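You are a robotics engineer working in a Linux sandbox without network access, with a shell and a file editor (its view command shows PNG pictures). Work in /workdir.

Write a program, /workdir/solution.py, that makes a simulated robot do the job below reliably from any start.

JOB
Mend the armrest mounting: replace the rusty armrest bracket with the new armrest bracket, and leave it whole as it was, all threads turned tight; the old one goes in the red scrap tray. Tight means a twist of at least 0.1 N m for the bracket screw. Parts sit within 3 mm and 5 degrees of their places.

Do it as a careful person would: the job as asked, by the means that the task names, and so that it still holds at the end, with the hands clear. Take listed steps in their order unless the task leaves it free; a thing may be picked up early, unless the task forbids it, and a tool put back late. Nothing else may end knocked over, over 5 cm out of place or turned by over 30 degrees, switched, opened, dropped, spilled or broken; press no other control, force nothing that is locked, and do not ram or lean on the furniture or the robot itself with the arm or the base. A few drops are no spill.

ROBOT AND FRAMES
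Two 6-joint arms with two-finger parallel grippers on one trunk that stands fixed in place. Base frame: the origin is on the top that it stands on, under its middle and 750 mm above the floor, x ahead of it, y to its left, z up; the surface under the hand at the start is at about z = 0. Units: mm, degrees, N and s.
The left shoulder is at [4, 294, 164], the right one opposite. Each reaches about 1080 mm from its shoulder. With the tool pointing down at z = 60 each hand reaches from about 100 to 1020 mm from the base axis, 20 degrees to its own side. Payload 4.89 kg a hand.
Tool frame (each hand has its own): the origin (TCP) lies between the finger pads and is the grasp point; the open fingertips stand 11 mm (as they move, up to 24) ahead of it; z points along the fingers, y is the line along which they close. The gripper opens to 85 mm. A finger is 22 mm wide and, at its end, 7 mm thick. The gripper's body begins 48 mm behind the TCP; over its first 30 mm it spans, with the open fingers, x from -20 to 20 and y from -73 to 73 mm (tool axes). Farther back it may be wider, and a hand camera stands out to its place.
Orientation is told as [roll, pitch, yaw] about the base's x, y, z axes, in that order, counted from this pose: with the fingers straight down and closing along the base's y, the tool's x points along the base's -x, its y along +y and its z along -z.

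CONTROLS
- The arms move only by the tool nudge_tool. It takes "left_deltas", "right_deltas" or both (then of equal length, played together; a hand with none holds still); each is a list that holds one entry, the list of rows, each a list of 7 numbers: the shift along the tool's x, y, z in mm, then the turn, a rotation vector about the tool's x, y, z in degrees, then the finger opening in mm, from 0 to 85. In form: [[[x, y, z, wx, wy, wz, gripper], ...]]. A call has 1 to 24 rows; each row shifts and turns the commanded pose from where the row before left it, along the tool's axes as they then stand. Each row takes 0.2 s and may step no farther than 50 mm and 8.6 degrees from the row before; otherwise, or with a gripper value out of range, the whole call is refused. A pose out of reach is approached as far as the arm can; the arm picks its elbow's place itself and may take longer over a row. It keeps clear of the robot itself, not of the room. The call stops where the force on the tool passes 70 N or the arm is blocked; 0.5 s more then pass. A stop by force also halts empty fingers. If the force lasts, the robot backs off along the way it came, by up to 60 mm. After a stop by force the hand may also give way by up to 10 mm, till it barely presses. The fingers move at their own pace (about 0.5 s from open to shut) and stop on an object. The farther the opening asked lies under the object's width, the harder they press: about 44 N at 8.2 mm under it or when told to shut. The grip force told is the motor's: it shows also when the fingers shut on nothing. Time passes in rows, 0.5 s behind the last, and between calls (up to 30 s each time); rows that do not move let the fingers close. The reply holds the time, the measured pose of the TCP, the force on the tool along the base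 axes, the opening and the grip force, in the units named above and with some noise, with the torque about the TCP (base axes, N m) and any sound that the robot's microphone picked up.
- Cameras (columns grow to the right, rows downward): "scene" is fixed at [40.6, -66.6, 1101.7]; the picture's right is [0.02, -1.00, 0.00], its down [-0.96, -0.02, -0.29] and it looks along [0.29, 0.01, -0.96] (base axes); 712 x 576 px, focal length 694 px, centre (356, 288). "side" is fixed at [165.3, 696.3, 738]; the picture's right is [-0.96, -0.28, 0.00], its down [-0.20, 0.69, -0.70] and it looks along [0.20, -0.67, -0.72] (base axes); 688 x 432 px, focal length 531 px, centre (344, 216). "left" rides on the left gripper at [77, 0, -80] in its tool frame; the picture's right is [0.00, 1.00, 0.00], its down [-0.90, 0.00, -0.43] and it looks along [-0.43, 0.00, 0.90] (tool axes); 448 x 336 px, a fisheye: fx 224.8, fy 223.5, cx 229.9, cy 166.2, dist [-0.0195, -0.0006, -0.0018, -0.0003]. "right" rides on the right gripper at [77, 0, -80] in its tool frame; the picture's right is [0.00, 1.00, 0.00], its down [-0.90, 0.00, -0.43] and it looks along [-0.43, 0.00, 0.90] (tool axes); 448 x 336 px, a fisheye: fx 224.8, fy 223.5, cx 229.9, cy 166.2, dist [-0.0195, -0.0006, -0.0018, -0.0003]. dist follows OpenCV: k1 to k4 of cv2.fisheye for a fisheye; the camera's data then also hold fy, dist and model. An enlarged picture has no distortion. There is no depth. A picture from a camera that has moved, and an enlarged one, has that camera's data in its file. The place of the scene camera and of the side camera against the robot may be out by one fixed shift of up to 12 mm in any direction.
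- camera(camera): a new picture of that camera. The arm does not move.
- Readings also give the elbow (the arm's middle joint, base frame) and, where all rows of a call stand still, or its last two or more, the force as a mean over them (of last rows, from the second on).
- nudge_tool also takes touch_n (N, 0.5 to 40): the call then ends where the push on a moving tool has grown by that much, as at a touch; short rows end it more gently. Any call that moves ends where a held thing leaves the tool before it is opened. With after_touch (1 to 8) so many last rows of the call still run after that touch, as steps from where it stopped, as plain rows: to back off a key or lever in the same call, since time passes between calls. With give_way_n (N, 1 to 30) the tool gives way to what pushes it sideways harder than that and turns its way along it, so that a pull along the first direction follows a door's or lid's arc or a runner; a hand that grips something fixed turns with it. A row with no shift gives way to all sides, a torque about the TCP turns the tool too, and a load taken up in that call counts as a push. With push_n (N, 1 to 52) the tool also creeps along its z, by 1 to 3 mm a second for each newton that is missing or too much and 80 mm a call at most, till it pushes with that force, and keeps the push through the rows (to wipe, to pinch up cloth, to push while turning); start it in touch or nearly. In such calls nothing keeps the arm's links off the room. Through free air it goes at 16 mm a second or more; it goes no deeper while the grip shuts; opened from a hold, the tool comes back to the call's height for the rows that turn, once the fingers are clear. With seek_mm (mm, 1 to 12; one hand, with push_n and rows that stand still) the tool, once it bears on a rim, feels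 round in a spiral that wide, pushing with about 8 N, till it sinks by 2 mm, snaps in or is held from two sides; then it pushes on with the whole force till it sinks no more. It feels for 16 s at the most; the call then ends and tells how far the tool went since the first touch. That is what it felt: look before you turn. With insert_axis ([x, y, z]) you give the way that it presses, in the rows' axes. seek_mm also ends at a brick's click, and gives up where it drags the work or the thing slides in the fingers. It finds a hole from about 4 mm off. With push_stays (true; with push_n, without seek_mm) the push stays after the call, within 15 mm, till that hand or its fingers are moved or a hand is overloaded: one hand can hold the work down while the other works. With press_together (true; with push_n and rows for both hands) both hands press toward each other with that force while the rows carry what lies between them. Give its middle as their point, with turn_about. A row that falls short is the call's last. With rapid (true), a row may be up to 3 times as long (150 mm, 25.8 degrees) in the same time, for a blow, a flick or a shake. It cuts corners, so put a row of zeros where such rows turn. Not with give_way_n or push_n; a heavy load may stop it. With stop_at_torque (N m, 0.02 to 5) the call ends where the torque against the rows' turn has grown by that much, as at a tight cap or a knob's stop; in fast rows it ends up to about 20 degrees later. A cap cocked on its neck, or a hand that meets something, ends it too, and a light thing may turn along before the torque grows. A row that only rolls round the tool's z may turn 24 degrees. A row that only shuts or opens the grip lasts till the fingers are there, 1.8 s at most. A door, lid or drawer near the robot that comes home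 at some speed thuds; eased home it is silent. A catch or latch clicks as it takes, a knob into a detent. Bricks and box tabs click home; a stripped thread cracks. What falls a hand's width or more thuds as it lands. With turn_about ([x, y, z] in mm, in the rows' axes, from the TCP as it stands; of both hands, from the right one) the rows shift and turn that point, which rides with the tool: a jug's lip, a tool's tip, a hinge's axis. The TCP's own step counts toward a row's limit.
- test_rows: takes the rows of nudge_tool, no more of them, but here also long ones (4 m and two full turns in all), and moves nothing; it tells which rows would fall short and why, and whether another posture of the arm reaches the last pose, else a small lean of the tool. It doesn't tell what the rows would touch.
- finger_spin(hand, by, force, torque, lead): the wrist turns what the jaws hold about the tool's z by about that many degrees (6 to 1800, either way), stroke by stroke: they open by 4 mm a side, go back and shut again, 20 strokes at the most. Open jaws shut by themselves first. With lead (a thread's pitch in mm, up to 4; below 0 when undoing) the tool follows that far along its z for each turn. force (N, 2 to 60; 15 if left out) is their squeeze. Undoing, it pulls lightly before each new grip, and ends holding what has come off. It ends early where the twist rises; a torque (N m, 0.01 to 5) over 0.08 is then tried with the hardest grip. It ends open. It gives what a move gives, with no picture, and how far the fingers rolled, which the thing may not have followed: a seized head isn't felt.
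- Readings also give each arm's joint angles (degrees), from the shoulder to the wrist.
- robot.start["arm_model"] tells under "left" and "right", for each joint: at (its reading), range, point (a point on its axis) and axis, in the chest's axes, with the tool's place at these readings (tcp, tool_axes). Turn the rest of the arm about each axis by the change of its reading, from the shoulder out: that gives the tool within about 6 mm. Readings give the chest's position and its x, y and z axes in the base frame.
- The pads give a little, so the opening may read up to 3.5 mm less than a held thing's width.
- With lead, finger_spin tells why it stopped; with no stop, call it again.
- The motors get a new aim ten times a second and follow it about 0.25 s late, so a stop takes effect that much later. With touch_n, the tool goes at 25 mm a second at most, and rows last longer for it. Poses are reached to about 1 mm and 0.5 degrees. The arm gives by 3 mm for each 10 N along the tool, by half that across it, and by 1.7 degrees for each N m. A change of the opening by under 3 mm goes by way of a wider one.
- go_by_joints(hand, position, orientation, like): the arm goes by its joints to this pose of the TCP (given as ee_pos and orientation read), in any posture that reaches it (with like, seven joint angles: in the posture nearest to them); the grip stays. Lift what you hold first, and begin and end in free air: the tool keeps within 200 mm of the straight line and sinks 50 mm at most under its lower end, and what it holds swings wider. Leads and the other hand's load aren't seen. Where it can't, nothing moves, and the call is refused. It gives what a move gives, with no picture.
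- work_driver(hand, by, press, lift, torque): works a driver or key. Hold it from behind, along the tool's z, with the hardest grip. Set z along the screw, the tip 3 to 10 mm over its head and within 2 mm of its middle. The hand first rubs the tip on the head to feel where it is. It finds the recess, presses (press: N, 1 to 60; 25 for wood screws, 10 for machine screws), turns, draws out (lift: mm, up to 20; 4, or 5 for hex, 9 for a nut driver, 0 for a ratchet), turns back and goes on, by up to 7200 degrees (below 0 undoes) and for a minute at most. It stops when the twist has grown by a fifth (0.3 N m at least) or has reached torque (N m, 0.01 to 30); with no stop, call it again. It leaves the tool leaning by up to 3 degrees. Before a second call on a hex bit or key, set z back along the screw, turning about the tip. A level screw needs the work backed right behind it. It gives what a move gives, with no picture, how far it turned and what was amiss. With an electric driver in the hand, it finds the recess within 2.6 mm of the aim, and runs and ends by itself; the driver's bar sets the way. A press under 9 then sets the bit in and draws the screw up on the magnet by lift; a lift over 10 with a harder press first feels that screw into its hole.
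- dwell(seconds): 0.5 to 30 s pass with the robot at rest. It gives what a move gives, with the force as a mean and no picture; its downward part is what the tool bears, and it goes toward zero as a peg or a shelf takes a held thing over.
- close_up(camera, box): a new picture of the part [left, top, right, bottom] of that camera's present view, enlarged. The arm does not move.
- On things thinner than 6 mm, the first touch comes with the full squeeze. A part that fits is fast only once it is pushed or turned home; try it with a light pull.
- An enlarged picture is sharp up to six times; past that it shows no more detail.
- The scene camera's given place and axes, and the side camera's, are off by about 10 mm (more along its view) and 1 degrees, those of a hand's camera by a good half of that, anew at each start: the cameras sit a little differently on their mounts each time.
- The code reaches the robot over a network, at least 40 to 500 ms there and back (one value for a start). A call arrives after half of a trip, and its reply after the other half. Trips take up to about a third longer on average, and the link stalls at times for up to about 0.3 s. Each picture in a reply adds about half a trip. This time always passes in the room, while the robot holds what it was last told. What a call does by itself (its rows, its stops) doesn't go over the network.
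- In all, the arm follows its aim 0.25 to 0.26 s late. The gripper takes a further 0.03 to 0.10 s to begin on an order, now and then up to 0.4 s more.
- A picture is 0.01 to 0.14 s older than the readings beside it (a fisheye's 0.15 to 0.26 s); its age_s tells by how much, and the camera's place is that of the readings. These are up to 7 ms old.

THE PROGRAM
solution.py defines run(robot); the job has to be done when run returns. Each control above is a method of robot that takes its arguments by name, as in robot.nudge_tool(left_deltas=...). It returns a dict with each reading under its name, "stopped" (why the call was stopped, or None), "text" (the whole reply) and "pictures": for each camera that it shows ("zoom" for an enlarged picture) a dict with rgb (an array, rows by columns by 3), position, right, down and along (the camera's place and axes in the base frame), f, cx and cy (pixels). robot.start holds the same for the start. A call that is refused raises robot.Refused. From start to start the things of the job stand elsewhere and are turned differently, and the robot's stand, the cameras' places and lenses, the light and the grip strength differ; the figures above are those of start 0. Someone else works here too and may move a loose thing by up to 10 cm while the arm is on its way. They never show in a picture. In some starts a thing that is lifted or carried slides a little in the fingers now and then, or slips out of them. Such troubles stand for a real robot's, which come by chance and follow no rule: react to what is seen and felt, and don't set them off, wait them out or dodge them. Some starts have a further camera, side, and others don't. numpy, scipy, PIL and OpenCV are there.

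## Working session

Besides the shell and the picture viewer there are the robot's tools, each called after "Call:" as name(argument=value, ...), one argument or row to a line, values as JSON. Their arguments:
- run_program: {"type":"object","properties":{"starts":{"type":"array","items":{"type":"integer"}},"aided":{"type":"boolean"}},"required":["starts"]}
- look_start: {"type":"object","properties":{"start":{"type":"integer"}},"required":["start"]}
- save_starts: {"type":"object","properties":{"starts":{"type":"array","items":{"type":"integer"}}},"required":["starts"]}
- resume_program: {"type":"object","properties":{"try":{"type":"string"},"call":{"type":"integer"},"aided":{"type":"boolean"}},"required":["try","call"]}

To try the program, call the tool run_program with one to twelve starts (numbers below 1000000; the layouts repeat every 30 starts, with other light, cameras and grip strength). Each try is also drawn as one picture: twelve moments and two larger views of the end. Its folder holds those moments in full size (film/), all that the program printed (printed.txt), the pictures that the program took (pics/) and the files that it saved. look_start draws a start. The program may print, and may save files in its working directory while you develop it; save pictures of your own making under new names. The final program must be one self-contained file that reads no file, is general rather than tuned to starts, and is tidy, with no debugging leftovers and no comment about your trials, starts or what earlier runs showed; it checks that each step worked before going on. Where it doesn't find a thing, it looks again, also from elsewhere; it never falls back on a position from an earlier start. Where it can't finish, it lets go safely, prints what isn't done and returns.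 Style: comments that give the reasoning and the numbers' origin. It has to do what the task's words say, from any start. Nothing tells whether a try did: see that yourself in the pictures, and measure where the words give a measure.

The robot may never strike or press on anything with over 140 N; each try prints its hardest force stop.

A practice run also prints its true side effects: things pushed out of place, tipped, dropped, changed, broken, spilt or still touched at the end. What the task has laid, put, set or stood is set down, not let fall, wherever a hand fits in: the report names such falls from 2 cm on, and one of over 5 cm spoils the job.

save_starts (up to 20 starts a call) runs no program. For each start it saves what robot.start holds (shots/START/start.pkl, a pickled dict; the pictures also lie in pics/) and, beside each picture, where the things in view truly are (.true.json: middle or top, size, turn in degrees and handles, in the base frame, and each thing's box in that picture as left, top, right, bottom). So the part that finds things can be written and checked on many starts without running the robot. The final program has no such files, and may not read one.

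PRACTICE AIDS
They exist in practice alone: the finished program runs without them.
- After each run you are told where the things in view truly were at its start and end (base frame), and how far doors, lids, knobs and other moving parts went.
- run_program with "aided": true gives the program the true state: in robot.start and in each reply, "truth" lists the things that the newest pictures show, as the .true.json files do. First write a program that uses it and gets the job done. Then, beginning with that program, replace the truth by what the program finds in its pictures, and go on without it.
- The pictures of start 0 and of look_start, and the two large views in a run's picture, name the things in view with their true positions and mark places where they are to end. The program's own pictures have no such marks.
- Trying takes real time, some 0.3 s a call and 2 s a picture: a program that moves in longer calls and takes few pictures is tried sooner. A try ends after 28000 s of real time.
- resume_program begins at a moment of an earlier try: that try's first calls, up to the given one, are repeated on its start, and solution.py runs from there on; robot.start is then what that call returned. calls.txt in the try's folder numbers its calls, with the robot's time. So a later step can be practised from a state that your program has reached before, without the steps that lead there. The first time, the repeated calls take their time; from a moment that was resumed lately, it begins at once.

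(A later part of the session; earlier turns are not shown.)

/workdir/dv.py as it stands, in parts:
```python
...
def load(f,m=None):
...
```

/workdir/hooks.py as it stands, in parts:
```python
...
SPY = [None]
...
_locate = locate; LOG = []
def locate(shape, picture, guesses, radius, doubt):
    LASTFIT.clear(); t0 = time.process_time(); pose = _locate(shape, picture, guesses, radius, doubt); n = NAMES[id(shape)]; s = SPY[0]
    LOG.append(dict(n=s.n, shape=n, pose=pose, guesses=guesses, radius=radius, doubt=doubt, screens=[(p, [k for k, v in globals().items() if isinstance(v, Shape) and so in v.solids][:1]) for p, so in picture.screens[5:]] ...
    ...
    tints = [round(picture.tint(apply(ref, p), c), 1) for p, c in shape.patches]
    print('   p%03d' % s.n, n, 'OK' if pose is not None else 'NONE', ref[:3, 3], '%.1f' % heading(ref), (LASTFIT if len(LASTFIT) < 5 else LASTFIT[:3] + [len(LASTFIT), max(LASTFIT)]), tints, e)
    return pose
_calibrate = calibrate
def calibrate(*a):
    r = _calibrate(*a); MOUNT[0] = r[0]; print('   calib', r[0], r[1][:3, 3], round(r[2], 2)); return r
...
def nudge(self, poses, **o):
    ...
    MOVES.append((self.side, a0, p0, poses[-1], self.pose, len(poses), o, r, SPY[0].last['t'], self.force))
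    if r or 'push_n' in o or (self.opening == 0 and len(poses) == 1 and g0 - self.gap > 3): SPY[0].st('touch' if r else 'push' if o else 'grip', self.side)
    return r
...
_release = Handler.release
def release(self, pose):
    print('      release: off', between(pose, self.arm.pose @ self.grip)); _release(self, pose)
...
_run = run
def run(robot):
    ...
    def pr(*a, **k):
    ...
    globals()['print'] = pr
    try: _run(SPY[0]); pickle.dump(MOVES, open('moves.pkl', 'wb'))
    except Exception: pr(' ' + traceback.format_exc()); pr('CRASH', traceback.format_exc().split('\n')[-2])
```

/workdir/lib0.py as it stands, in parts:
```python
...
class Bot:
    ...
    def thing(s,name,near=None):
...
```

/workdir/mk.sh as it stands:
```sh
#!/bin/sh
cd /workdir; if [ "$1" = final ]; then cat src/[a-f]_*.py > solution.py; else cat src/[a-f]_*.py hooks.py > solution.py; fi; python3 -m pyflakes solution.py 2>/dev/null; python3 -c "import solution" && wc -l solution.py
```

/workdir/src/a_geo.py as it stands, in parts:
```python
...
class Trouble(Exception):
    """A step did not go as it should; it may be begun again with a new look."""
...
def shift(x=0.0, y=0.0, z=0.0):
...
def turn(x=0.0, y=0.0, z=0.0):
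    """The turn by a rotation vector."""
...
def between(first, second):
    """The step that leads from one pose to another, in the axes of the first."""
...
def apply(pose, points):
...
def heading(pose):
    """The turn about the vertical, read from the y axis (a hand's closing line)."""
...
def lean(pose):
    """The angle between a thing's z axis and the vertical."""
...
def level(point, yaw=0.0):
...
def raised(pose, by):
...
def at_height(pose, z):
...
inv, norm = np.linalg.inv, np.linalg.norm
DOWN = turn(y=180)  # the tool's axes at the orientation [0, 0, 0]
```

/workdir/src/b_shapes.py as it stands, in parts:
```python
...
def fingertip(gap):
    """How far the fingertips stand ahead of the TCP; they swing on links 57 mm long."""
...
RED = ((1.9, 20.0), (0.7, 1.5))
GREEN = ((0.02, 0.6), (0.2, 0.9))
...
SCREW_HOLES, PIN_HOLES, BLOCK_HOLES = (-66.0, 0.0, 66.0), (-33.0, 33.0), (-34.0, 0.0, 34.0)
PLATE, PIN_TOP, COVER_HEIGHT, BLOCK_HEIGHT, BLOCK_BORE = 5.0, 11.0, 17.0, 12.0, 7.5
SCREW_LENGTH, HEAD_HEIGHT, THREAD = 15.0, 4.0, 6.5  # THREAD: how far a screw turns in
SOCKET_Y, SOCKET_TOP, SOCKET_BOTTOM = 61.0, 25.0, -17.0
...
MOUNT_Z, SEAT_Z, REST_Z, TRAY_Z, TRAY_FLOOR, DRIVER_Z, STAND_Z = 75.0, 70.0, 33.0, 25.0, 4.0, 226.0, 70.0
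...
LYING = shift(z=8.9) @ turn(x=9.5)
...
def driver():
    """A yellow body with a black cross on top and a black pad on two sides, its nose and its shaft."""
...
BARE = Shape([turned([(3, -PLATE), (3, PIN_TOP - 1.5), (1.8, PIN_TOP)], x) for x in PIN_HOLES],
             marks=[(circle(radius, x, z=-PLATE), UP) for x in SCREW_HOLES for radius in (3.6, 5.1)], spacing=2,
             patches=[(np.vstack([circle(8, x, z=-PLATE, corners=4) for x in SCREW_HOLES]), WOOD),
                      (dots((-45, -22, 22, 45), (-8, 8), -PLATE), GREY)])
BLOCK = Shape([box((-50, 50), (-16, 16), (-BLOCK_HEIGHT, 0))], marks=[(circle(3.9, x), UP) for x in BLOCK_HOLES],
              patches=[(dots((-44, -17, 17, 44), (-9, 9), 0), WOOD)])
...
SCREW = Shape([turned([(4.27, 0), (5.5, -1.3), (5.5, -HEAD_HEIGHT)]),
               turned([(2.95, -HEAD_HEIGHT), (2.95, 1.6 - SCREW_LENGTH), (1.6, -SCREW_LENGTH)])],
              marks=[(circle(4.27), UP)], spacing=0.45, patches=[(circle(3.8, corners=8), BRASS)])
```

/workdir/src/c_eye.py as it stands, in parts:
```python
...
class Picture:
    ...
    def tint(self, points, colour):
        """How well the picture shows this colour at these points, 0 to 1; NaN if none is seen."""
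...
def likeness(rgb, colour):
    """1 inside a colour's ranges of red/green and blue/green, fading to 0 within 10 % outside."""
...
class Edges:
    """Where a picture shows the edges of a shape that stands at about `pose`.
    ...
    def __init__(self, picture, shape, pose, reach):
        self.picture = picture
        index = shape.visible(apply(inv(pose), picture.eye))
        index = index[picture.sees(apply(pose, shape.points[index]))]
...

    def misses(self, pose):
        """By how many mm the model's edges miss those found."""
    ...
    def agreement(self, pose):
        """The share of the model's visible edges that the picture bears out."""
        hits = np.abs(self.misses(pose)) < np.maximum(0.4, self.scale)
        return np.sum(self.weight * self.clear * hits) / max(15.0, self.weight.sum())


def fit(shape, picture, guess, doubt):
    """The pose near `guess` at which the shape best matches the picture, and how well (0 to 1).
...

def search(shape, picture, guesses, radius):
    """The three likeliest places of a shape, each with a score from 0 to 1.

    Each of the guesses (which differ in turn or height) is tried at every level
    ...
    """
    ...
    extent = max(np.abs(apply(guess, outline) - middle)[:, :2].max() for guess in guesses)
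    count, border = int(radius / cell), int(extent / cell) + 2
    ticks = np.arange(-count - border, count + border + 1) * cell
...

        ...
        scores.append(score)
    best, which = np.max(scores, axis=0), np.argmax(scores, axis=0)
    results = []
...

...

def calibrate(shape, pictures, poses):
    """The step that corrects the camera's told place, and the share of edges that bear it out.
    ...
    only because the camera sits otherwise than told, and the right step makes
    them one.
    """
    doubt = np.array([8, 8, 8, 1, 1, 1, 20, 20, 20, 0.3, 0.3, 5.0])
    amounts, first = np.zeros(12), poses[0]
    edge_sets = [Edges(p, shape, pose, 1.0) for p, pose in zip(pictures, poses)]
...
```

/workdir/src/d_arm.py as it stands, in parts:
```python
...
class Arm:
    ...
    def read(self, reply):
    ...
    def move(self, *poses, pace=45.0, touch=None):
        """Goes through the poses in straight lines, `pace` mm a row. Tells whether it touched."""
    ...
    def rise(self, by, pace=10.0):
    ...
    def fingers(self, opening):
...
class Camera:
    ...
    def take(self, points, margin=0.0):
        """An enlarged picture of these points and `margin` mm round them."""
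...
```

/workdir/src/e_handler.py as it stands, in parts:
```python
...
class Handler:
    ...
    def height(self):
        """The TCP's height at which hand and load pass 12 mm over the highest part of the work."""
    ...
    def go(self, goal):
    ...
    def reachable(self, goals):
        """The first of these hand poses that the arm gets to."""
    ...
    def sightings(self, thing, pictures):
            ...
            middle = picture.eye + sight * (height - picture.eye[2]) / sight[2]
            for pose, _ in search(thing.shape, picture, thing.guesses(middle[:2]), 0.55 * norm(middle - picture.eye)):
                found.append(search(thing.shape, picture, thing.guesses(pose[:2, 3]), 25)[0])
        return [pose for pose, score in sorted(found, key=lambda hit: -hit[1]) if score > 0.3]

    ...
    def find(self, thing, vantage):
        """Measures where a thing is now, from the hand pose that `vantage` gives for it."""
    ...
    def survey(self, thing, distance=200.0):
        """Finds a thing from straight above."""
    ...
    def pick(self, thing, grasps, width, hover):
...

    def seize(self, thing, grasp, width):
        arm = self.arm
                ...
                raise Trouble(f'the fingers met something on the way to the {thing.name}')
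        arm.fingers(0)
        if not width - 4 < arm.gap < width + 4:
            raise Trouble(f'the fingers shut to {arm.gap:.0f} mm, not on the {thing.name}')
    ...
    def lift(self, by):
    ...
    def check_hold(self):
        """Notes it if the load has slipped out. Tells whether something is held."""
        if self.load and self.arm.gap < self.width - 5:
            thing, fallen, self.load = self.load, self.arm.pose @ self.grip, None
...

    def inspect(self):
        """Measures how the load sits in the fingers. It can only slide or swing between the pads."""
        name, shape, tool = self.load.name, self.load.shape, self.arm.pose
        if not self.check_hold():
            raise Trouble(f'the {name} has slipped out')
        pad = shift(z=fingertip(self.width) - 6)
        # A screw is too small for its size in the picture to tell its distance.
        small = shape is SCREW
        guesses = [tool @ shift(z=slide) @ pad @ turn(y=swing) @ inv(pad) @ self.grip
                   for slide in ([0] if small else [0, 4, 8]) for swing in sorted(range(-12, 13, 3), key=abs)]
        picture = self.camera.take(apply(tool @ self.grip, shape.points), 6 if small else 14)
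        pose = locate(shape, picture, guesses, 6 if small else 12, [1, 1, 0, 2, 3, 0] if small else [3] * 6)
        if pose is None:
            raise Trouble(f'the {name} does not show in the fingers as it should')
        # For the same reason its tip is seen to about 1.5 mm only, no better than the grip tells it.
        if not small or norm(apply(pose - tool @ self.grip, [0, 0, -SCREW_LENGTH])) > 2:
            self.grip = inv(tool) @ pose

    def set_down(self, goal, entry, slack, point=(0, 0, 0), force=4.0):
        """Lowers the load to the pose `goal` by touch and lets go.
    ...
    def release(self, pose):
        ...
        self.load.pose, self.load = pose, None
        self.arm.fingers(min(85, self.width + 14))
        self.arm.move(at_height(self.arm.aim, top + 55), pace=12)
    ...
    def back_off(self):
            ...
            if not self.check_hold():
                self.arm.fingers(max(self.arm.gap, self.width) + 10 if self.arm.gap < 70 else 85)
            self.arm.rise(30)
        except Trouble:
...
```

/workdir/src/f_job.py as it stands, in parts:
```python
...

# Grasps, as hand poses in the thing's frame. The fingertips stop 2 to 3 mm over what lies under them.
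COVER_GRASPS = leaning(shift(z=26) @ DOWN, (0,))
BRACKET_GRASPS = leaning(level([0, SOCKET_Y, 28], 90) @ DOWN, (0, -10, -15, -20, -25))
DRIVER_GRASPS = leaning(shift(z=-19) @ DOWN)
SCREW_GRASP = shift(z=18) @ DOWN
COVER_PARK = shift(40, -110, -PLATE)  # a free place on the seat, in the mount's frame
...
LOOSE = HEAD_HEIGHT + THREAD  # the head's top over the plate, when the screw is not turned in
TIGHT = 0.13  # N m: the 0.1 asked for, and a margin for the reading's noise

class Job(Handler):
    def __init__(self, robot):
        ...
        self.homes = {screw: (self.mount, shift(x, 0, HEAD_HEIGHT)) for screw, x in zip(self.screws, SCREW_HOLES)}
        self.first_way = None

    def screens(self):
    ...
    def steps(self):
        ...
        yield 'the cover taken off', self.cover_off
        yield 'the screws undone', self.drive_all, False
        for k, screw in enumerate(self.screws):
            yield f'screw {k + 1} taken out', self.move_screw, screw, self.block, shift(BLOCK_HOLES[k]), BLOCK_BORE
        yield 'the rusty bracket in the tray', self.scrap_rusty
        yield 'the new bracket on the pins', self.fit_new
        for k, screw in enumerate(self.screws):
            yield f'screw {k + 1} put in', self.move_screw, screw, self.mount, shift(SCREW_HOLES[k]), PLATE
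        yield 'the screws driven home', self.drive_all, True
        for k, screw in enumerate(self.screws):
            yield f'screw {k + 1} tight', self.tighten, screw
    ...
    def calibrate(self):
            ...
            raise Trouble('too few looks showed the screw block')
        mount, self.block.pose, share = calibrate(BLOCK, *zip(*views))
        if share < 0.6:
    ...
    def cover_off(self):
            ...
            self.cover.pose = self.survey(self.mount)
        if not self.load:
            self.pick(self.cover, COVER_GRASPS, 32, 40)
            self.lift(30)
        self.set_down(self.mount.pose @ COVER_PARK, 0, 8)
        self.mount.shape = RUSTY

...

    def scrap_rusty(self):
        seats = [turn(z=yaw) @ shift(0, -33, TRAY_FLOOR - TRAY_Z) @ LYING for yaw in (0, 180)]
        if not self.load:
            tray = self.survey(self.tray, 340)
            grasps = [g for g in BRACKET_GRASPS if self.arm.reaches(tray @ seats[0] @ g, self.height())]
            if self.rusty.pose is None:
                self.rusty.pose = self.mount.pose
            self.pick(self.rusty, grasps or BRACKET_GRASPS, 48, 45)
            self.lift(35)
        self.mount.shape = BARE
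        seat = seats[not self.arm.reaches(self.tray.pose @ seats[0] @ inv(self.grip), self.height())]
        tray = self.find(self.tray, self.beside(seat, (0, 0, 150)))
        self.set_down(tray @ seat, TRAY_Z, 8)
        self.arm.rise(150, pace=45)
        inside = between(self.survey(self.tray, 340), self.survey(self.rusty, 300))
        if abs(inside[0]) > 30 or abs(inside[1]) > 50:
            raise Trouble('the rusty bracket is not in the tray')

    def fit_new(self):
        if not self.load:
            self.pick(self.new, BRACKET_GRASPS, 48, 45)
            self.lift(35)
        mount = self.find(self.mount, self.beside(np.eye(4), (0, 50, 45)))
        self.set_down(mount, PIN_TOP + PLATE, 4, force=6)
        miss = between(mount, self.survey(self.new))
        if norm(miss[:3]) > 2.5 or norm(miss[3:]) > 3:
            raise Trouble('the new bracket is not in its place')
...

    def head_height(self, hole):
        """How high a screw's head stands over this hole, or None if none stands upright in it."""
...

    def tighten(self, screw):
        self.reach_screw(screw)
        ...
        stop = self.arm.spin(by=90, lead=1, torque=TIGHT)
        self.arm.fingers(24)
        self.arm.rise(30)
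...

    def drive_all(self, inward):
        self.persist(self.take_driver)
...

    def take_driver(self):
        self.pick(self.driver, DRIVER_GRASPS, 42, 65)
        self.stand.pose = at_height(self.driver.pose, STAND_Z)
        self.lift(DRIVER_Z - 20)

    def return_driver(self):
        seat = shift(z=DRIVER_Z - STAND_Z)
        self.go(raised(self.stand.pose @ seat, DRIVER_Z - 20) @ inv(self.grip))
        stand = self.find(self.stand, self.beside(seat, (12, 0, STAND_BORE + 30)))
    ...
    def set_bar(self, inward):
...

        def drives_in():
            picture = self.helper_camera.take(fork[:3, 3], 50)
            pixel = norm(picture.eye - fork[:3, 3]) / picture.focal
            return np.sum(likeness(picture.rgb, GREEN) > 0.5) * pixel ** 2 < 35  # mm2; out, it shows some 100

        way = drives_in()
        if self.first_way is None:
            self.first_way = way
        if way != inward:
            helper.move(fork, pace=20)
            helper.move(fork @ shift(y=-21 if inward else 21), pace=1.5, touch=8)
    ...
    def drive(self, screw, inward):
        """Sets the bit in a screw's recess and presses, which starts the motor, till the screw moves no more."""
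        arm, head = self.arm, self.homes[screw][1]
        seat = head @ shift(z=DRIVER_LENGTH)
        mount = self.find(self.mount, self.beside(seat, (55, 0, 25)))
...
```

```bash
cd /workdir; cat > t12.py <<'E'
from dv import *
import sys
def agree(p,T,tol):
    e=Edges(p,SCREW,T,.5); hits=np.abs(e.misses(T))<tol
    return np.sum(e.weight*e.clear*hits)/max(15,e.weight.sum())
for run in sorted(glob.glob('runs/027_*')):
    for l in pickle.load(open(run+'/log.pkl','rb')):
        if l['shape']=='SCREW' and l['pose'] is not None:
            p=load(f"{run}/p{l['n']:03d}.pkl"); T=l['pose']
            t=min([t for t in p.d['truth'] if t['name']=='bracket screw'],key=lambda t:norm(np.array(t['centre'])-T[:3,3]))
            T2,_=fit(SCREW,p,T,[1,1,1,8,8,0])
            print(run[-2:],l['n'],'H' if len(l['guesses'])>1 else '-',t['tilt'],'%.0f'%lean(T2),[int(100*agree(p,T2,k)) for k in (.4,.2,.12)],end=' | ')
    print()
E
python3 t12.py
```

```text
14 27 - 0 3 [98, 94, 82] | 14 29 H 0 3 [98, 83, 77] | 14 30 - 0 2 [96, 94, 85] | 14 32 - 0 2 [96, 93, 87] | 14 34 H 0 3 [96, 82, 73] | 14 35 - 0 2 [98, 91, 81] | 14 37 - 0 2 [97, 92, 76] | 
16 27 - 0 3 [98, 97, 83] | 16 29 H 1 3 [93, 79, 73] | 16 30 - 0 2 [98, 96, 91] | 16 32 - 0 3 [99, 98, 80] | 16 34 H 0 2 [94, 82, 69] | 16 35 - 0 2 [95, 92, 86] | 16 37 - 0 2 [98, 97, 91] | 16 39 H 1 3 [92, 82, 70] | 16 40 - 0 2 [98, 93, 88] | 
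t2 27 - 0 3 [98, 93, 85] | t2 29 H 1 1 [95, 89, 75] | t2 30 - 0 2 [97, 95, 88] | t2 32 - 0 2 [99, 98, 88] | t2 34 H 1 1 [96, 90, 75] | t2 35 - 0 2 [97, 91, 86] | t2 37 - 0 2 [99, 95, 88] | t2 39 H 0 0 [99, 90, 69] | t2 40 - 0 2 [99, 88, 80] | t2 52 - 0 2 [95, 91, 85] | t2 54 H 0 2 [99, 86, 78] | t2 55 - 0 1 [97, 93, 77] | t2 57 - 0 2 [98, 93, 82] | t2 59 H 1 1 [97, 88, 74] | t2 60 - 0 3 [98, 95, 81] | t2 62 - 0 1 [98, 85, 75] | t2 64 H 31 14 [88, 59, 44] | t2 66 H 37 3 [93, 75, 57] | t2 68 H 38 2 [88, 63, 42] | t2 70 H 38 6 [92, 64, 48] | t2 72 H 39 14 [93, 60, 43] | t2 73 - 78 3 [79, 61, 40] | 
t9 27 - 0 2 [98, 97, 89] | t9 29 H 3 3 [99, 83, 75] | t9 30 - 13 1 [85, 63, 50] | t9 32 - 13 1 [87, 68, 54] | t9 34 - 13 1 [84, 66, 51] | t9 36 - 13 3 [87, 63, 49] | t9 38 - 13 1 [83, 60, 45] | 
```

```bash
cd /workdir; python3 - <<'E'
def sub(f,a,b):
    s=open(f).read(); assert s.count(a)==1,(f,a,s.count(a)); open(f,'w').write(s.replace(a,b))
def cut(f,a,b,new):
    s=open(f).read(); i=s.index(a); j=s.index(b,i) if b else len(s); open(f,'w').write(s[:i]+new+s[j:])
c='src/c_eye.py'
sub(c,"        self.picture = picture\n","        self.picture, self.tolerance = picture, min(0.4, shape.spacing / 3)\n")
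sub(c,"np.maximum(0.4, self.scale)","np.maximum(self.tolerance, self.scale)")
sub(c,'''def search(shape, picture, guesses, radius):
    """The three likeliest places of a shape, each with a score from 0 to 1.
''','''def search(shape, picture, guesses, radius, count, apart=False):
    """The `count` likeliest poses of a shape (if `apart`, each at another place), with scores from 0 to 1.
''')
s=open(c).read(); i=s.index("    count, border = int(radius"); j=s.index("    best, which = np.max(scores")
import re
s=s[:i]+re.sub(r'\bcount\b','span',s[i:j])+s[j:]; open(c,'w').write(s)
cut(c,"    best, which = np.max(scores","def calibrate",'''    scores, results = np.array(scores), []
    for _ in range(count):
        k, i, j = np.unravel_index(np.argmax(scores), scores.shape)
        results.append((shift((i - span) * cell, (j - span) * cell) @ guesses[k], float(scores[k, i, j])))
        scores[slice(None) if apart else k, max(i - 6, 0):i + 7, max(j - 6, 0):j + 7] = 0
    return results


def locate(shape, picture, guesses, radius, doubt, least=0.5):
    """The shape's pose near the guesses, or None unless its colours and `least` of its edges show there."""
    best = None
    for guess in guesses[:1] + [hit for hit, _ in search(shape, picture, guesses, radius, 12)]:
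        pose, share = fit(shape, picture, guess, doubt)
        tints = [picture.tint(apply(pose, points), colour) for points, colour in shape.patches]
        if share > least and not any(tint < 0.4 for tint in tints):
            best, least = pose, share
        if least > 0.9:
            break
    return best


''')
sub(c,"doubt = np.array([8, 8, 8, 1, 1, 1, 20, 20, 20, 0.3, 0.3, 5.0])\n    amounts, first = np.zeros(12), poses[0]",
      "doubt = np.array([8, 8, 8, 1, 1, 1, 20, 20, 0, 0.3, 0.3, 5.0])\n    amounts, first = np.zeros(12), at_height(poses[0], height)")
sub(c,"def calibrate(shape, pictures, poses):","def calibrate(shape, pictures, poses, height):")
sub(c,"    them one.\n","    them one, at the thing's known height.\n")

e='src/e_handler.py'
cut(e,"            for pose, _ in search(thing.shape, picture, thing.guesses(middle","        return [pose for pose, score",
'''            radius = 0.55 * norm(middle - picture.eye)
            for pose, _ in search(thing.shape, picture, thing.guesses(middle[:2]), radius, 3, apart=True):
                found += search(thing.shape, picture, thing.guesses(pose[:2, 3]), 25, 1)
''')
sub(e,"    def seize(self, thing, grasp, width):","    def seize(self, thing, grasp, width, opening=0.0):")
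sub(e,"        arm.fingers(0)\n        if not width - 4 <","        arm.fingers(opening)\n        if not max(width - 4, opening + 1) <")
sub(e,"self.arm.gap < self.width - 5:","self.arm.gap < max(self.width - 5, self.arm.opening + 1):")
cut(e,"    def inspect(self):","    def set_down",'''    def inspect(self):
        """Measures how the load sits in the fingers."""
        name, tool = self.load.name, self.arm.pose
        if not self.check_hold():
            raise Trouble(f'the {name} has slipped out')
        pose = self.see_load(tool @ self.grip, tool @ shift(z=fingertip(self.width) - 4))
        if pose is None:
            raise Trouble(f'the {name} does not show in the fingers as it should')
        self.grip = inv(tool) @ pose

    def see_load(self, last, pads):
        """The load's pose. From its last one it can only have slid or swung between the pads."""
        guesses = [pads @ shift(z=slide) @ turn(y=swing) @ inv(pads) @ last
                   for slide in (0, 4, 8) for swing in sorted(range(-12, 13, 2), key=abs)]
        picture = self.camera.take(apply(last, self.load.shape.points), 14)
        return locate(self.load.shape, picture, guesses, 12, [3] * 6)

''')
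sub(e,"self.arm.fingers(min(85, self.width + 14))","self.arm.fingers(self.width + self.play())")
sub(e,"    def release(self, pose):",'''    def play(self):
        """How much wider than their load the fingers open. In the block a screw has close neighbours."""
        return 8 if self.width < 15 else 14

    def release(self, pose):''')
sub(e,"self.arm.fingers(max(self.arm.gap, self.width) + 10 if self.arm.gap < 70 else 85)\n            self.arm.rise(30)",
      "self.arm.fingers(max(self.arm.gap, self.width + self.play()))\n            self.arm.rise(30 if self.load else 60)")

f='src/f_job.py'
sub(f,"BRACKET_GRASPS = leaning(level([0, SOCKET_Y, 28], 90) @ DOWN, (0, -10, -15, -20, -25))","BRACKET_GRASPS = leaning(level([0, SOCKET_Y, 28], 90) @ DOWN, (0, -10, -15, -20, -25))")
sub(f,"SCREW_GRASP = shift(z=18) @ DOWN","SCREW_GRASP = shift(z=18.6) @ DOWN")
sub(f,"        self.first_way = None\n","        self.way = None  # whether the driver's bar was last seen set to drive in\n")
sub(f,"        yield 'the screws undone', self.drive_all, False\n","""        for k, screw in enumerate(self.screws):
            yield f'screw {k + 1} undone', self.drive, screw, False
        yield 'the driver put back', self.return_driver
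""")
sub(f,"        yield 'the screws driven home', self.drive_all, True\n","""        for k, screw in enumerate(self.screws):
            yield f'screw {k + 1} driven home', self.drive, screw, True
        yield 'the driver put back', self.return_driver
""")
sub(f,"calibrate(BLOCK, *zip(*views))","calibrate(BLOCK, *zip(*views), BLOCK_HEIGHT)")
cut(f,"    def scrap_rusty","    def fit_new",'''    def scrap_rusty(self):
        if not self.load:
            if self.rusty.pose is None:
                self.rusty.pose = self.mount.pose
            self.pick(self.rusty, BRACKET_GRASPS, 48, 45)
            self.lift(35)
        self.mount.shape = BARE

        def vantage(tray):
            # The bracket leaves the view free straight under the camera; at 370 mm it passes over the driver.
            goal = self.camera.vantage(tray[:3, 3], 370, heading(tray) + 90, 0)
            return self.reachable(shift(out) @ goal for out in (0, 50, 100, 150))

        tray = self.find(self.tray, vantage)
        # Near the arm's foot the hand has to lean outward: the bracket then lands on its far end first.
        far_end = shift(100, 0, TRAY_FLOOR - TRAY_Z)
        seats = [far_end @ turn(y=tilt) @ shift(-88 if tilt else -100) @ turn(z=yaw) @ shift(y=-33) @ LYING
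                 for tilt in (0, 4, 8, 12, 16) for yaw in (0, 180)]
        goal = shift(8) @ self.reachable(shift(-8) @ tray @ seat @ inv(self.grip) for seat in seats)
        self.set_down(goal @ self.grip, TRAY_Z, 8)
        self.arm.rise(150, pace=45)
        inside = between(self.survey(self.tray, 340), self.survey(self.rusty, 300))
        if abs(inside[0]) > 30 or abs(inside[1]) > 50:
            raise Trouble('the rusty bracket is not in the tray')

''')
cut(f,"    def head_height","    def tighten",'''    def stands(self, hole, height):
        """Whether a screw stands in this hole, upright or leaning, with its head at this height."""
        pivot = raised(hole, -3)
        guesses = [pivot @ tilt @ shift(z=height + 3) for tilt in tilts(7, 13, 19)]
        pose = locate(SCREW, self.camera.take(guesses[0][:3, 3], 14), guesses, 5, [1, 1, 0, 3, 3, 0], 0.66)
        return pose is not None and norm(apply(pose, [0, 0, -height - 3]) - pivot[:3, 3]) < 2.5

    def see_load(self, last, pads):
        if self.load.shape is not SCREW:
            return super().see_load(last, pads)
        # A screw is too small for its size to tell its distance, so its depth in the fingers is kept.
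        head = shift(z=-HEAD_HEIGHT / 2)
        guesses = [last @ head @ tilt @ inv(head) for tilt in tilts(8, 16, 24, 32, 40)]
        pose = locate(SCREW, self.camera.take(apply(last, SCREW.points), 6), guesses, 6, [1, 1, 0, 4, 4, 0], 0.6)
        if pose is None:
            return None
        # Its tip is seen to about 1.5 mm, no better than the grip tells it, so only a clear change counts.
        moved = norm(apply(pose - last, [0, 0, -SCREW_LENGTH])) > 2 or lean(inv(last) @ pose) > 7
        return pose if moved else last

    def reach_screw(self, screw):
        """Looks at a screw in its hole and shuts the fingers on its head."""
        base, head = self.homes[screw]
        self.arm.opening = 19
        hole = self.over_hole(base, at_height(head, 0))
        self.go(raised(hole, 50) @ DOWN)
        if not self.stands(hole, head[2, 3]):
            raise Trouble('the screw does not stand in its hole')
        screw.pose = raised(hole, head[2, 3])
        self.seize(screw, raised(hole, max(head[2, 3], 6.6)) @ SCREW_GRASP, 11, (0, 6, 8)[self.screws.index(screw)])

    def move_screw(self, screw, base, hole, height):
        if not self.load:
            self.reach_screw(screw)
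            self.lift(22)
            del self.homes[screw]
        depth = SCREW_LENGTH - height
        place = self.over_hole(base, hole)
        self.set_down(raised(place, height), depth, depth - 2.5, (0, 0, -SCREW_LENGTH), force=3)
        self.homes[screw] = base, raised(hole, height)
        if not self.stands(place, height):
            raise Trouble('the screw does not stand in its hole')

''')
sub(f,"shift(BLOCK_HOLES[k]), BLOCK_BORE","shift(BLOCK_HOLES[k]), PARKED")
sub(f,"shift(SCREW_HOLES[k]), PLATE","shift(SCREW_HOLES[k]), LOOSE")
sub(f,"TIGHT = 0.13","PARKED = SCREW_LENGTH - BLOCK_BORE  # the head's top over the block\nTIGHT = 0.13")
sub(f,"# Grasps, as hand poses",'''def tilts(*angles):
    """No tilt, and tilts by each of these angles to all sides, about 8 degrees apart."""
    return [np.eye(4)] + [turn(*apply(turn(z=side), [angle, 0, 0])) for angle in angles
                          for side in np.linspace(0, 360, 4 * round(angle / 5 + 0.5), endpoint=False)]


# Grasps, as hand poses''')
sub(f,"self.arm.fingers(24)","self.arm.fingers(19)")
cut(f,"    def drive_all","    def take_driver","")
sub(f,'''        self.pick(self.driver, DRIVER_GRASPS, 42, 65)
        self.stand.pose = at_height(self.driver.pose, STAND_Z)
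        self.lift(DRIVER_Z - 20)
''','''        if not self.load:
            self.pick(self.driver, DRIVER_GRASPS, 42, 65)
            self.stand.pose = at_height(self.driver.pose, STAND_Z)
            self.lift(DRIVER_Z - 20)
''')
sub(f,"        seat = shift(z=DRIVER_Z - STAND_Z)\n","        self.take_driver()\n        seat = shift(z=DRIVER_Z - STAND_Z)\n")
cut(f,"        def drives_in():","        way = drives_in()",'''        def drives_in():
            rgb = self.helper_camera.take(fork[:3, 3], 45).rgb
            return bool(np.sum(likeness(rgb, RED) > 0.5) > np.sum(likeness(rgb, GREEN) > 0.5))

''')
cut(f,"        way = drives_in()\n        if self.first_way","            helper.move(fork, pace=20)",'''        self.way = drives_in()
        if self.way != inward:
''')
sub(f,"            way = drives_in()\n","            self.way = drives_in()\n")
sub(f,"        if way != inward:\n            raise","        if self.way != inward:\n            raise")
sub(f,"        arm, head = self.arm, self.homes[screw][1]\n","        self.take_driver()\n        if self.way != inward:\n            self.set_bar(inward)\n        arm, head = self.arm, self.homes[screw][1]\n")
h='hooks.py'
sub(h,"def locate(shape, picture, guesses, radius, doubt):","def locate(shape, picture, guesses, radius, doubt, *more):")
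sub(h,"_locate(shape, picture, guesses, radius, doubt)","_locate(shape, picture, guesses, radius, doubt, *more)")
sub(h,"(LASTFIT if len(LASTFIT) < 5 else LASTFIT[:3] + [len(LASTFIT), max(LASTFIT)]), tints","[LASTFIT[0], max(LASTFIT)], tints")
sub(h,"self.opening == 0 and len(poses) == 1 and g0 - self.gap > 3","len(poses) == 1 and g0 - self.gap > 3")
sub(h,"    try: _run(SPY[0]); pickle.dump(MOVES, open('moves.pkl', 'wb'))\n","    try: _run(SPY[0])\n")
open(h,'a').write("    pickle.dump(MOVES, open('moves.pkl', 'wb'))\n")
E
./mk.sh; cat > t13.py <<'E'
from dv import *
import time
for run in sorted(glob.glob('runs/027_*')):
    for l in pickle.load(open(run+'/log.pkl','rb')):
        if l['shape']=='SCREW' and l['pose'] is not None:
            p=load(f"{run}/p{l['n']:03d}.pkl"); T=l['guesses'][0]; t0=time.time()
            t=min([t for t in p.d['truth'] if t['name']=='bracket screw'],key=lambda t:norm(np.array(t['centre'])-T[:3,3]))
            if len(l['guesses'])>1:
                head=shift(z=-2); G=[T@head@k@inv(head) for k in tilts(8,16,24,32,40)]; P=locate(SCREW,p,G,6,[1,1,0,4,4,0],.6); d=0
            else:
                h=10.5 if T[2,3]>50 else 7.5; pv=raised(T,-10); G=[pv@k@shift(z=h+3) for k in tilts(7,13,19)]; P=locate(SCREW,p,G,5,[1,1,0,3,3,0],.66)
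                d=0 if P is None else norm(apply(P,[0,0,-h-3])-pv[:3,3])
            print(l['n'],'H' if len(l['guesses'])>1 else '-',t['tilt'],None if P is None else '%.0f %.2f %.1f'%(lean(P),Edges(p,SCREW,P,.2).agreement(P),d),end=' | ')
    print('%.1f s'%(time.time()-t0))
p=load('runs/027_start2/p077.pkl'); print([np.sum(likeness(p.rgb,c)>.5) for c in (RED,GREEN)])
p=load('runs/027_start2/p076.pkl'); print([np.sum(likeness(p.rgb,c)>.5) for c in (RED,GREEN)])
E
python3 t13.py
```

```text
1271 solution.py
27 - 0 3 0.92 0.6 | 29 H 0 2 0.78 0.0 | 30 - 0 2 0.92 0.1 | 32 - 0 2 0.92 0.4 | 34 H 0 2 0.82 0.0 | 35 - 0 2 0.91 4.0 | 37 - 0 4 0.90 2.4 | 0.6 s
27 - 0 3 0.95 0.3 | 29 H 1 3 0.87 0.0 | 30 - 0 2 0.92 0.1 | 32 - 0 2 0.93 0.5 | 34 H 0 1 0.88 0.0 | 35 - 0 2 0.88 0.7 | 37 - 0 2 0.96 0.8 | 39 H 1 3 0.82 0.0 | 40 - 0 2 0.91 1.6 | 0.5 s
27 - 0 2 0.91 0.4 | 29 H 1 1 0.84 0.0 | 30 - 0 2 0.94 1.7 | 32 - 0 2 0.95 0.3 | 34 H 1 2 0.89 0.0 | 35 - 0 2 0.92 0.4 | 37 - 0 2 0.95 1.2 | 39 H 0 1 0.85 0.0 | 40 - 0 3 0.90 0.9 | 52 - 0 2 0.91 1.4 | 54 H 0 2 0.88 0.0 | 55 - 0 2 0.89 0.9 | 57 - 0 2 0.87 0.7 | 59 H 1 2 0.86 0.0 | 60 - 0 2 0.87 1.1 | 62 - 0 5 0.89 1.7 | 64 H 31 30 0.90 0.0 | 66 H 37 36 0.88 0.0 | 68 H 38 38 0.88 0.0 | 70 H 38 38 0.90 0.0 | 72 H 39 38 0.88 0.0 | 73 - 78 None | 0.7 s
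27 - 0 2 0.96 0.3 | 29 H 3 2 0.85 0.0 | 30 - 13 13 0.82 0.9 | 32 - 13 12 0.74 1.4 | 34 - 13 13 0.79 1.6 | 36 - 13 13 0.78 0.8 | 38 - 13 13 0.78 1.1 | 1.0 s
[np.int64(2769), np.int64(1062)]
[np.int64(1120), np.int64(2687)]
```

Call:
run_program(
  starts=[1,6,15,27],
  aided=true,
)

```text
start 1: the program ran to its end; ended at 655 s after 399 calls; force stops 1, the hardest at 70 N; side effects: ts drivers power is still touched; picture: runs/031_start1/film.png
truly, at the start (base frame, mm): armrest bracket middle [264.0, 203.0, 37.0], turned -116.0 degrees; armrest bracket middle [405.0, -330.0, 79.0], turned 90.0 degrees; screw cover middle [405.0, 5.0, 84.0], turned -90.0 degrees; screw cover middle [405.0, -305.0, 84.0], turned -90.0 degrees; rusty armrest bracket middle [405.0, 30.0, 79.0], turned -90.0 degrees; scrap top [333.0, 404.0, 4.0], turned -90.0 degrees; seat leaflet middle [601.0, 339.0, 133.0], turned -92.0 degrees; screw block middle [465.0, 190.0, 6.0], turned -90.0 degrees; typist seat middle [405.0, -150.0, 43.0], turned -90.0 degrees; cross screwdriver middle [423.0, 536.0, 101.0], turned -1.0 degrees; electric cross screwdriver middle [339.0, 538.0, 159.0], turned -1.0 degrees; red scrap tray middle [333.0, 404.0, 13.0], turned -90.0 degrees; bracket rest middle [264.0, 203.0, 14.0], turned -116.0 degrees; way bar (green end pushed in: it drives in; red: o middle [339.0, 543.0, 108.0], slid to -5.0 (shut -5.0, open 5.0); tool block middle [382.0, 536.0, 35.0], turned -1.0 degrees; electric cross screwdriver shaft middle [339.0, 537.0, 55.0], turned to 0.0 degrees (shut 0.0, open 360.0)
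truly, at the end (base frame, mm): armrest bracket middle [404.0, 31.0, 79.0], turned -89.0 degrees; armrest bracket middle [405.0, -330.0, 79.0], turned 90.0 degrees; bracket screw middle [339.0, 5.0, 71.0], turned 89.0 degrees; bracket screw middle [405.0, 5.0, 71.0], turned 151.0 degrees; bracket screw middle [471.0, 6.0, 78.0], turned -28.0 degrees; screw cover middle [444.0, -104.0, 79.0], turned -90.0 degrees; screw cover middle [405.0, -305.0, 84.0], turned -90.0 degrees; rusty armrest bracket middle [324.0, 407.0, 21.0], turned -90.0 degrees; scrap top [333.0, 404.0, 4.0], turned -90.0 degrees; electric cross screwdriver middle [404.0, 7.0, 262.0], turned 1.0 degrees; way bar (green end pushed in: it drives in; red: o middle [404.0, 2.0, 211.0], slid to 5.0 (shut -5.0, open 5.0); electric cross screwdriver shaft middle [404.0, 7.0, 158.0], turned to 3481.3 degrees (shut 0.0, open 360.0); typist seat middle [405.0, -150.0, 43.0], turned -90.0 degrees; screw block middle [465.0, 190.0, 6.0], turned -90.0 degrees; bracket rest middle [264.0, 203.0, 14.0], turned -116.0 degrees; seat leaflet middle [601.0, 339.0, 133.0], turned -91.0 degrees
truly, parts that move: way bar (green end pushed in: it drives in; red: o slides from -5 (shut) to 5 (open) mm: -5 at the start, -5 to 5 on the way, 5 at the end; electric cross screwdriver shaft turns from 0 (shut) to 360 (open) degrees: 0 at the start, 0 to 14841.4 on the way, 3481.3 at the end
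trouble: the screw stopped 6.6 mm short of its place   [t 314, call 194]
trouble: stopped in row 10 (left hand): the force on the tool passed its limit at 70 N (the readings are from after the stop); the commanded pose is now the measured one 
trouble: the bit met no screw   [t 623, call 374]
trouble: the bit met no screw   [t 633, call 382]
trouble: the bit met no screw   [t 644, call 390]
trouble: the bit met no screw   [t 654, call 398]
stopped: the bit met no screw   [t 655, call 399]
not done: screw 2 driven home; screw 3 driven home; the driver put back; screw 1 tight; screw 2 tight; screw 3 tight; the cover put on   [t 655, call 399]

start 6: the program ran to its end; ended at 640 s after 388 calls; force stops 1, the hardest at 70 N; side effects: ts drivers power is still touched; picture: runs/031_start6/film.png
truly, at the start (base frame, mm): armrest bracket middle [231.0, 154.0, 37.0], turned -103.0 degrees; armrest bracket middle [405.0, -380.0, 79.0], turned 90.0 degrees; screw cover middle [405.0, -45.0, 84.0], turned -90.0 degrees; screw cover middle [405.0, -355.0, 84.0], turned -90.0 degrees; rusty armrest bracket middle [405.0, -20.0, 79.0], turned -90.0 degrees; scrap top [329.0, 334.0, 4.0], turned -96.0 degrees; seat leaflet middle [619.0, 329.0, 133.0], turned -91.0 degrees; typist seat middle [405.0, -200.0, 43.0], turned -90.0 degrees; screw block middle [465.0, 140.0, 6.0], turned -90.0 degrees; red scrap tray middle [329.0, 334.0, 13.0], turned -96.0 degrees; cross screwdriver middle [322.0, 487.0, 101.0], turned -1.0 degrees
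truly, at the end (base frame, mm): armrest bracket middle [406.0, -20.0, 79.0], turned -90.0 degrees; armrest bracket middle [405.0, -380.0, 79.0], turned 90.0 degrees; bracket screw middle [339.0, -45.0, 71.0], turned -59.0 degrees; bracket screw middle [405.0, -45.0, 71.0], turned 114.0 degrees; bracket screw middle [471.0, -45.0, 78.0], turned -172.0 degrees; screw cover middle [446.0, -156.0, 79.0], turned -90.0 degrees; screw cover middle [405.0, -355.0, 84.0], turned -90.0 degrees; rusty armrest bracket middle [340.0, 324.0, 21.0], turned -96.0 degrees; scrap top [329.0, 334.0, 4.0], turned -96.0 degrees; electric cross screwdriver middle [405.0, -45.0, 261.0], turned 0.0 degrees; way bar (green end pushed in: it drives in; red: o middle [405.0, -51.0, 210.0], slid to 5.0 (shut -5.0, open 5.0); electric cross screwdriver shaft middle [405.0, -46.0, 157.0], turned to 1489.6 degrees (shut 0.0, open 360.0); typist seat middle [405.0, -200.0, 43.0], turned -90.0 degrees; screw block middle [465.0, 140.0, 6.0], turned -90.0 degrees; bracket rest middle [231.0, 154.0, 14.0], turned -103.0 degrees
truly, parts that move: way bar (green end pushed in: it drives in; red: o slides from -5 (shut) to 5 (open) mm: -5 at the start, -5 to 5 on the way, 5 at the end; electric cross screwdriver shaft turns from 0 (shut) to 360 (open) degrees: 0 at the start, 0 to 14541.5 on the way, 1489.6 at the end
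trouble: the bit met no screw   [t 580, call 350]
trouble: the screw has not followed the driver   [t 600, call 361]
trouble: stopped in row 7 (left hand): the force on the tool passed its limit at 70 N (the readings are from after the stop); the commanded pose is now the measured one  
trouble: the bit met no screw   [t 628, call 379]
trouble: the bit met no screw   [t 639, call 387]
stopped: the bit met no screw   [t 640, call 388]
not done: screw 2 driven home; screw 3 driven home; the driver put back; screw 1 tight; screw 2 tight; screw 3 tight; the cover put on   [t 640, call 388]

start 15: the program ran to its end; ended at 444 s after 268 calls; force stops 5, the hardest at 86 N; side effects: none; picture: runs/031_start15/film.png
truly, at the start (base frame, mm): armrest bracket middle [185.0, 214.0, 37.0], turned -93.0 degrees; armrest bracket middle [305.0, -330.0, 79.0], turned 90.0 degrees; screw cover middle [305.0, 5.0, 84.0], turned -90.0 degrees; screw cover middle [305.0, -305.0, 84.0], turned -90.0 degrees; rusty armrest bracket middle [305.0, 30.0, 79.0], turned -90.0 degrees; scrap top [294.0, 383.0, 4.0], turned -88.0 degrees; seat leaflet middle [530.0, 314.0, 133.0], turned -90.0 degrees; screw block middle [365.0, 190.0, 6.0], turned -90.0 degrees; typist seat middle [305.0, -150.0, 43.0], turned -90.0 degrees; red scrap tray middle [294.0, 383.0, 13.0], turned -88.0 degrees; cross screwdriver middle [343.0, 562.0, 101.0], turned 1.0 degrees
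truly, at the end (base frame, mm): armrest bracket middle [185.0, 214.0, 37.0], turned -93.0 degrees; armrest bracket middle [305.0, -330.0, 79.0], turned 90.0 degrees; bracket screw middle [366.0, 223.0, 12.0], turned -19.0 degrees; bracket screw middle [366.0, 188.0, 12.0], turned 45.0 degrees; bracket screw middle [364.0, 156.0, 12.0], turned 155.0 degrees; screw cover middle [346.0, -104.0, 79.0], turned -90.0 degrees; screw cover middle [305.0, -305.0, 84.0], turned -90.0 degrees; rusty armrest bracket middle [302.0, 374.0, 21.0], turned -88.0 degrees; scrap top [294.0, 383.0, 4.0], turned -88.0 degrees; seat leaflet middle [530.0, 314.0, 133.0], turned -90.0 degrees
truly, parts that move: way bar (green end pushed in: it drives in; red: o slides from -5 (shut) to 5 (open) mm: -5 at the start, -5 to -5 on the way, -5 at the end; electric cross screwdriver shaft turns from 0 (shut) to 360 (open) degrees: 0 at the start, -0.1 to 14895 on the way, 14894.8 at the end
trouble: stopped in row 15 (left hand): the force on the tool passed its limit at 70 N (the readings are from after the stop); the commanded pose is now the measured one 
trouble: stopped in row 18 (left hand): the force on the tool passed its limit at 70 N (the readings are from after the stop); the commanded pose is now the measured one 
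trouble: stopped in row 21 (left hand): the force on the tool passed its limit at 70 N (the readings are from after the stop); the commanded pose is now the measured one 
trouble: stopped in row 19 (left hand): the force on the tool passed its limit at 70 N (the readings are from after the stop); the commanded pose is now the measured one 
trouble: stopped in row 20 (left hand): the force on the tool passed its limit at 86 N (the readings are from after the stop); the commanded pose is now the measured one 
stopped: stopped in row 20 (left hand): the force on the tool passed its limit at 86 N (the readings are from after the stop); the commanded pose is now the measured one 
not done: the new bracket on the pins; screw 1 put in; screw 2 put in; screw 3 put in; screw 1 driven home; screw 2 driven home; screw 3 driven home; the driver put back;

start 27: the program ran to its end; ended at 127 s after 76 calls; force stops 0; side effects: none; picture: runs/031_start27/film.png
truly, at the start (base frame, mm): armrest bracket middle [233.0, 224.0, 37.0], turned -91.0 degrees; armrest bracket middle [355.0, -330.0, 79.0], turned 90.0 degrees; screw cover middle [355.0, 5.0, 84.0], turned -90.0 degrees; screw cover middle [355.0, -305.0, 84.0], turned -90.0 degrees; rusty armrest bracket middle [355.0, 30.0, 79.0], turned -90.0 degrees; scrap top [256.0, 392.0, 4.0], turned -91.0 degrees; seat leaflet middle [573.0, 389.0, 133.0], turned -91.0 degrees; typist seat middle [355.0, -150.0, 43.0], turned -90.0 degrees; screw block middle [415.0, 190.0, 6.0], turned -90.0 degrees; cross screwdriver middle [261.0, 546.0, 101.0], turned 2.0 degrees; red scrap tray middle [256.0, 392.0, 13.0], turned -91.0 degrees; bracket rest middle [233.0, 224.0, 14.0], turned -91.0 degrees
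truly, at the end (base frame, mm): armrest bracket middle [233.0, 224.0, 37.0], turned -91.0 degrees; armrest bracket middle [355.0, -330.0, 79.0], turned 90.0 degrees; bracket screw middle [289.0, 5.0, 72.0], turned -90.0 degrees; bracket screw middle [355.0, 5.0, 72.0], turned -90.0 degrees; bracket screw middle [421.0, 5.0, 72.0], turned -90.0 degrees; screw cover middle [395.0, -105.0, 79.0], turned -90.0 degrees; screw cover middle [355.0, -305.0, 84.0], turned -90.0 degrees; rusty armrest bracket middle [355.0, 30.0, 79.0], turned -90.0 degrees; scrap top [256.0, 392.0, 4.0], turned -91.0 degrees; typist seat middle [355.0, -150.0, 43.0], turned -90.0 degrees
truly, parts that move: way bar (green end pushed in: it drives in; red: o slides from -5 (shut) to 5 (open) mm: -5 at the start, -5 to -5 on the way, -5 at the end; electric cross screwdriver shaft turns from 0 (shut) to 360 (open) degrees: 0 at the start, 0 to 0 on the way, 0 at the end
stopped: the electric driver was not found within reach   [t 127, call 76]
not done: screw 1 undone; screw 2 undone; screw 3 undone; the driver put back; screw 1 taken out; screw 2 taken out; screw 3 taken out; the rusty bracket in the tray; the
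```

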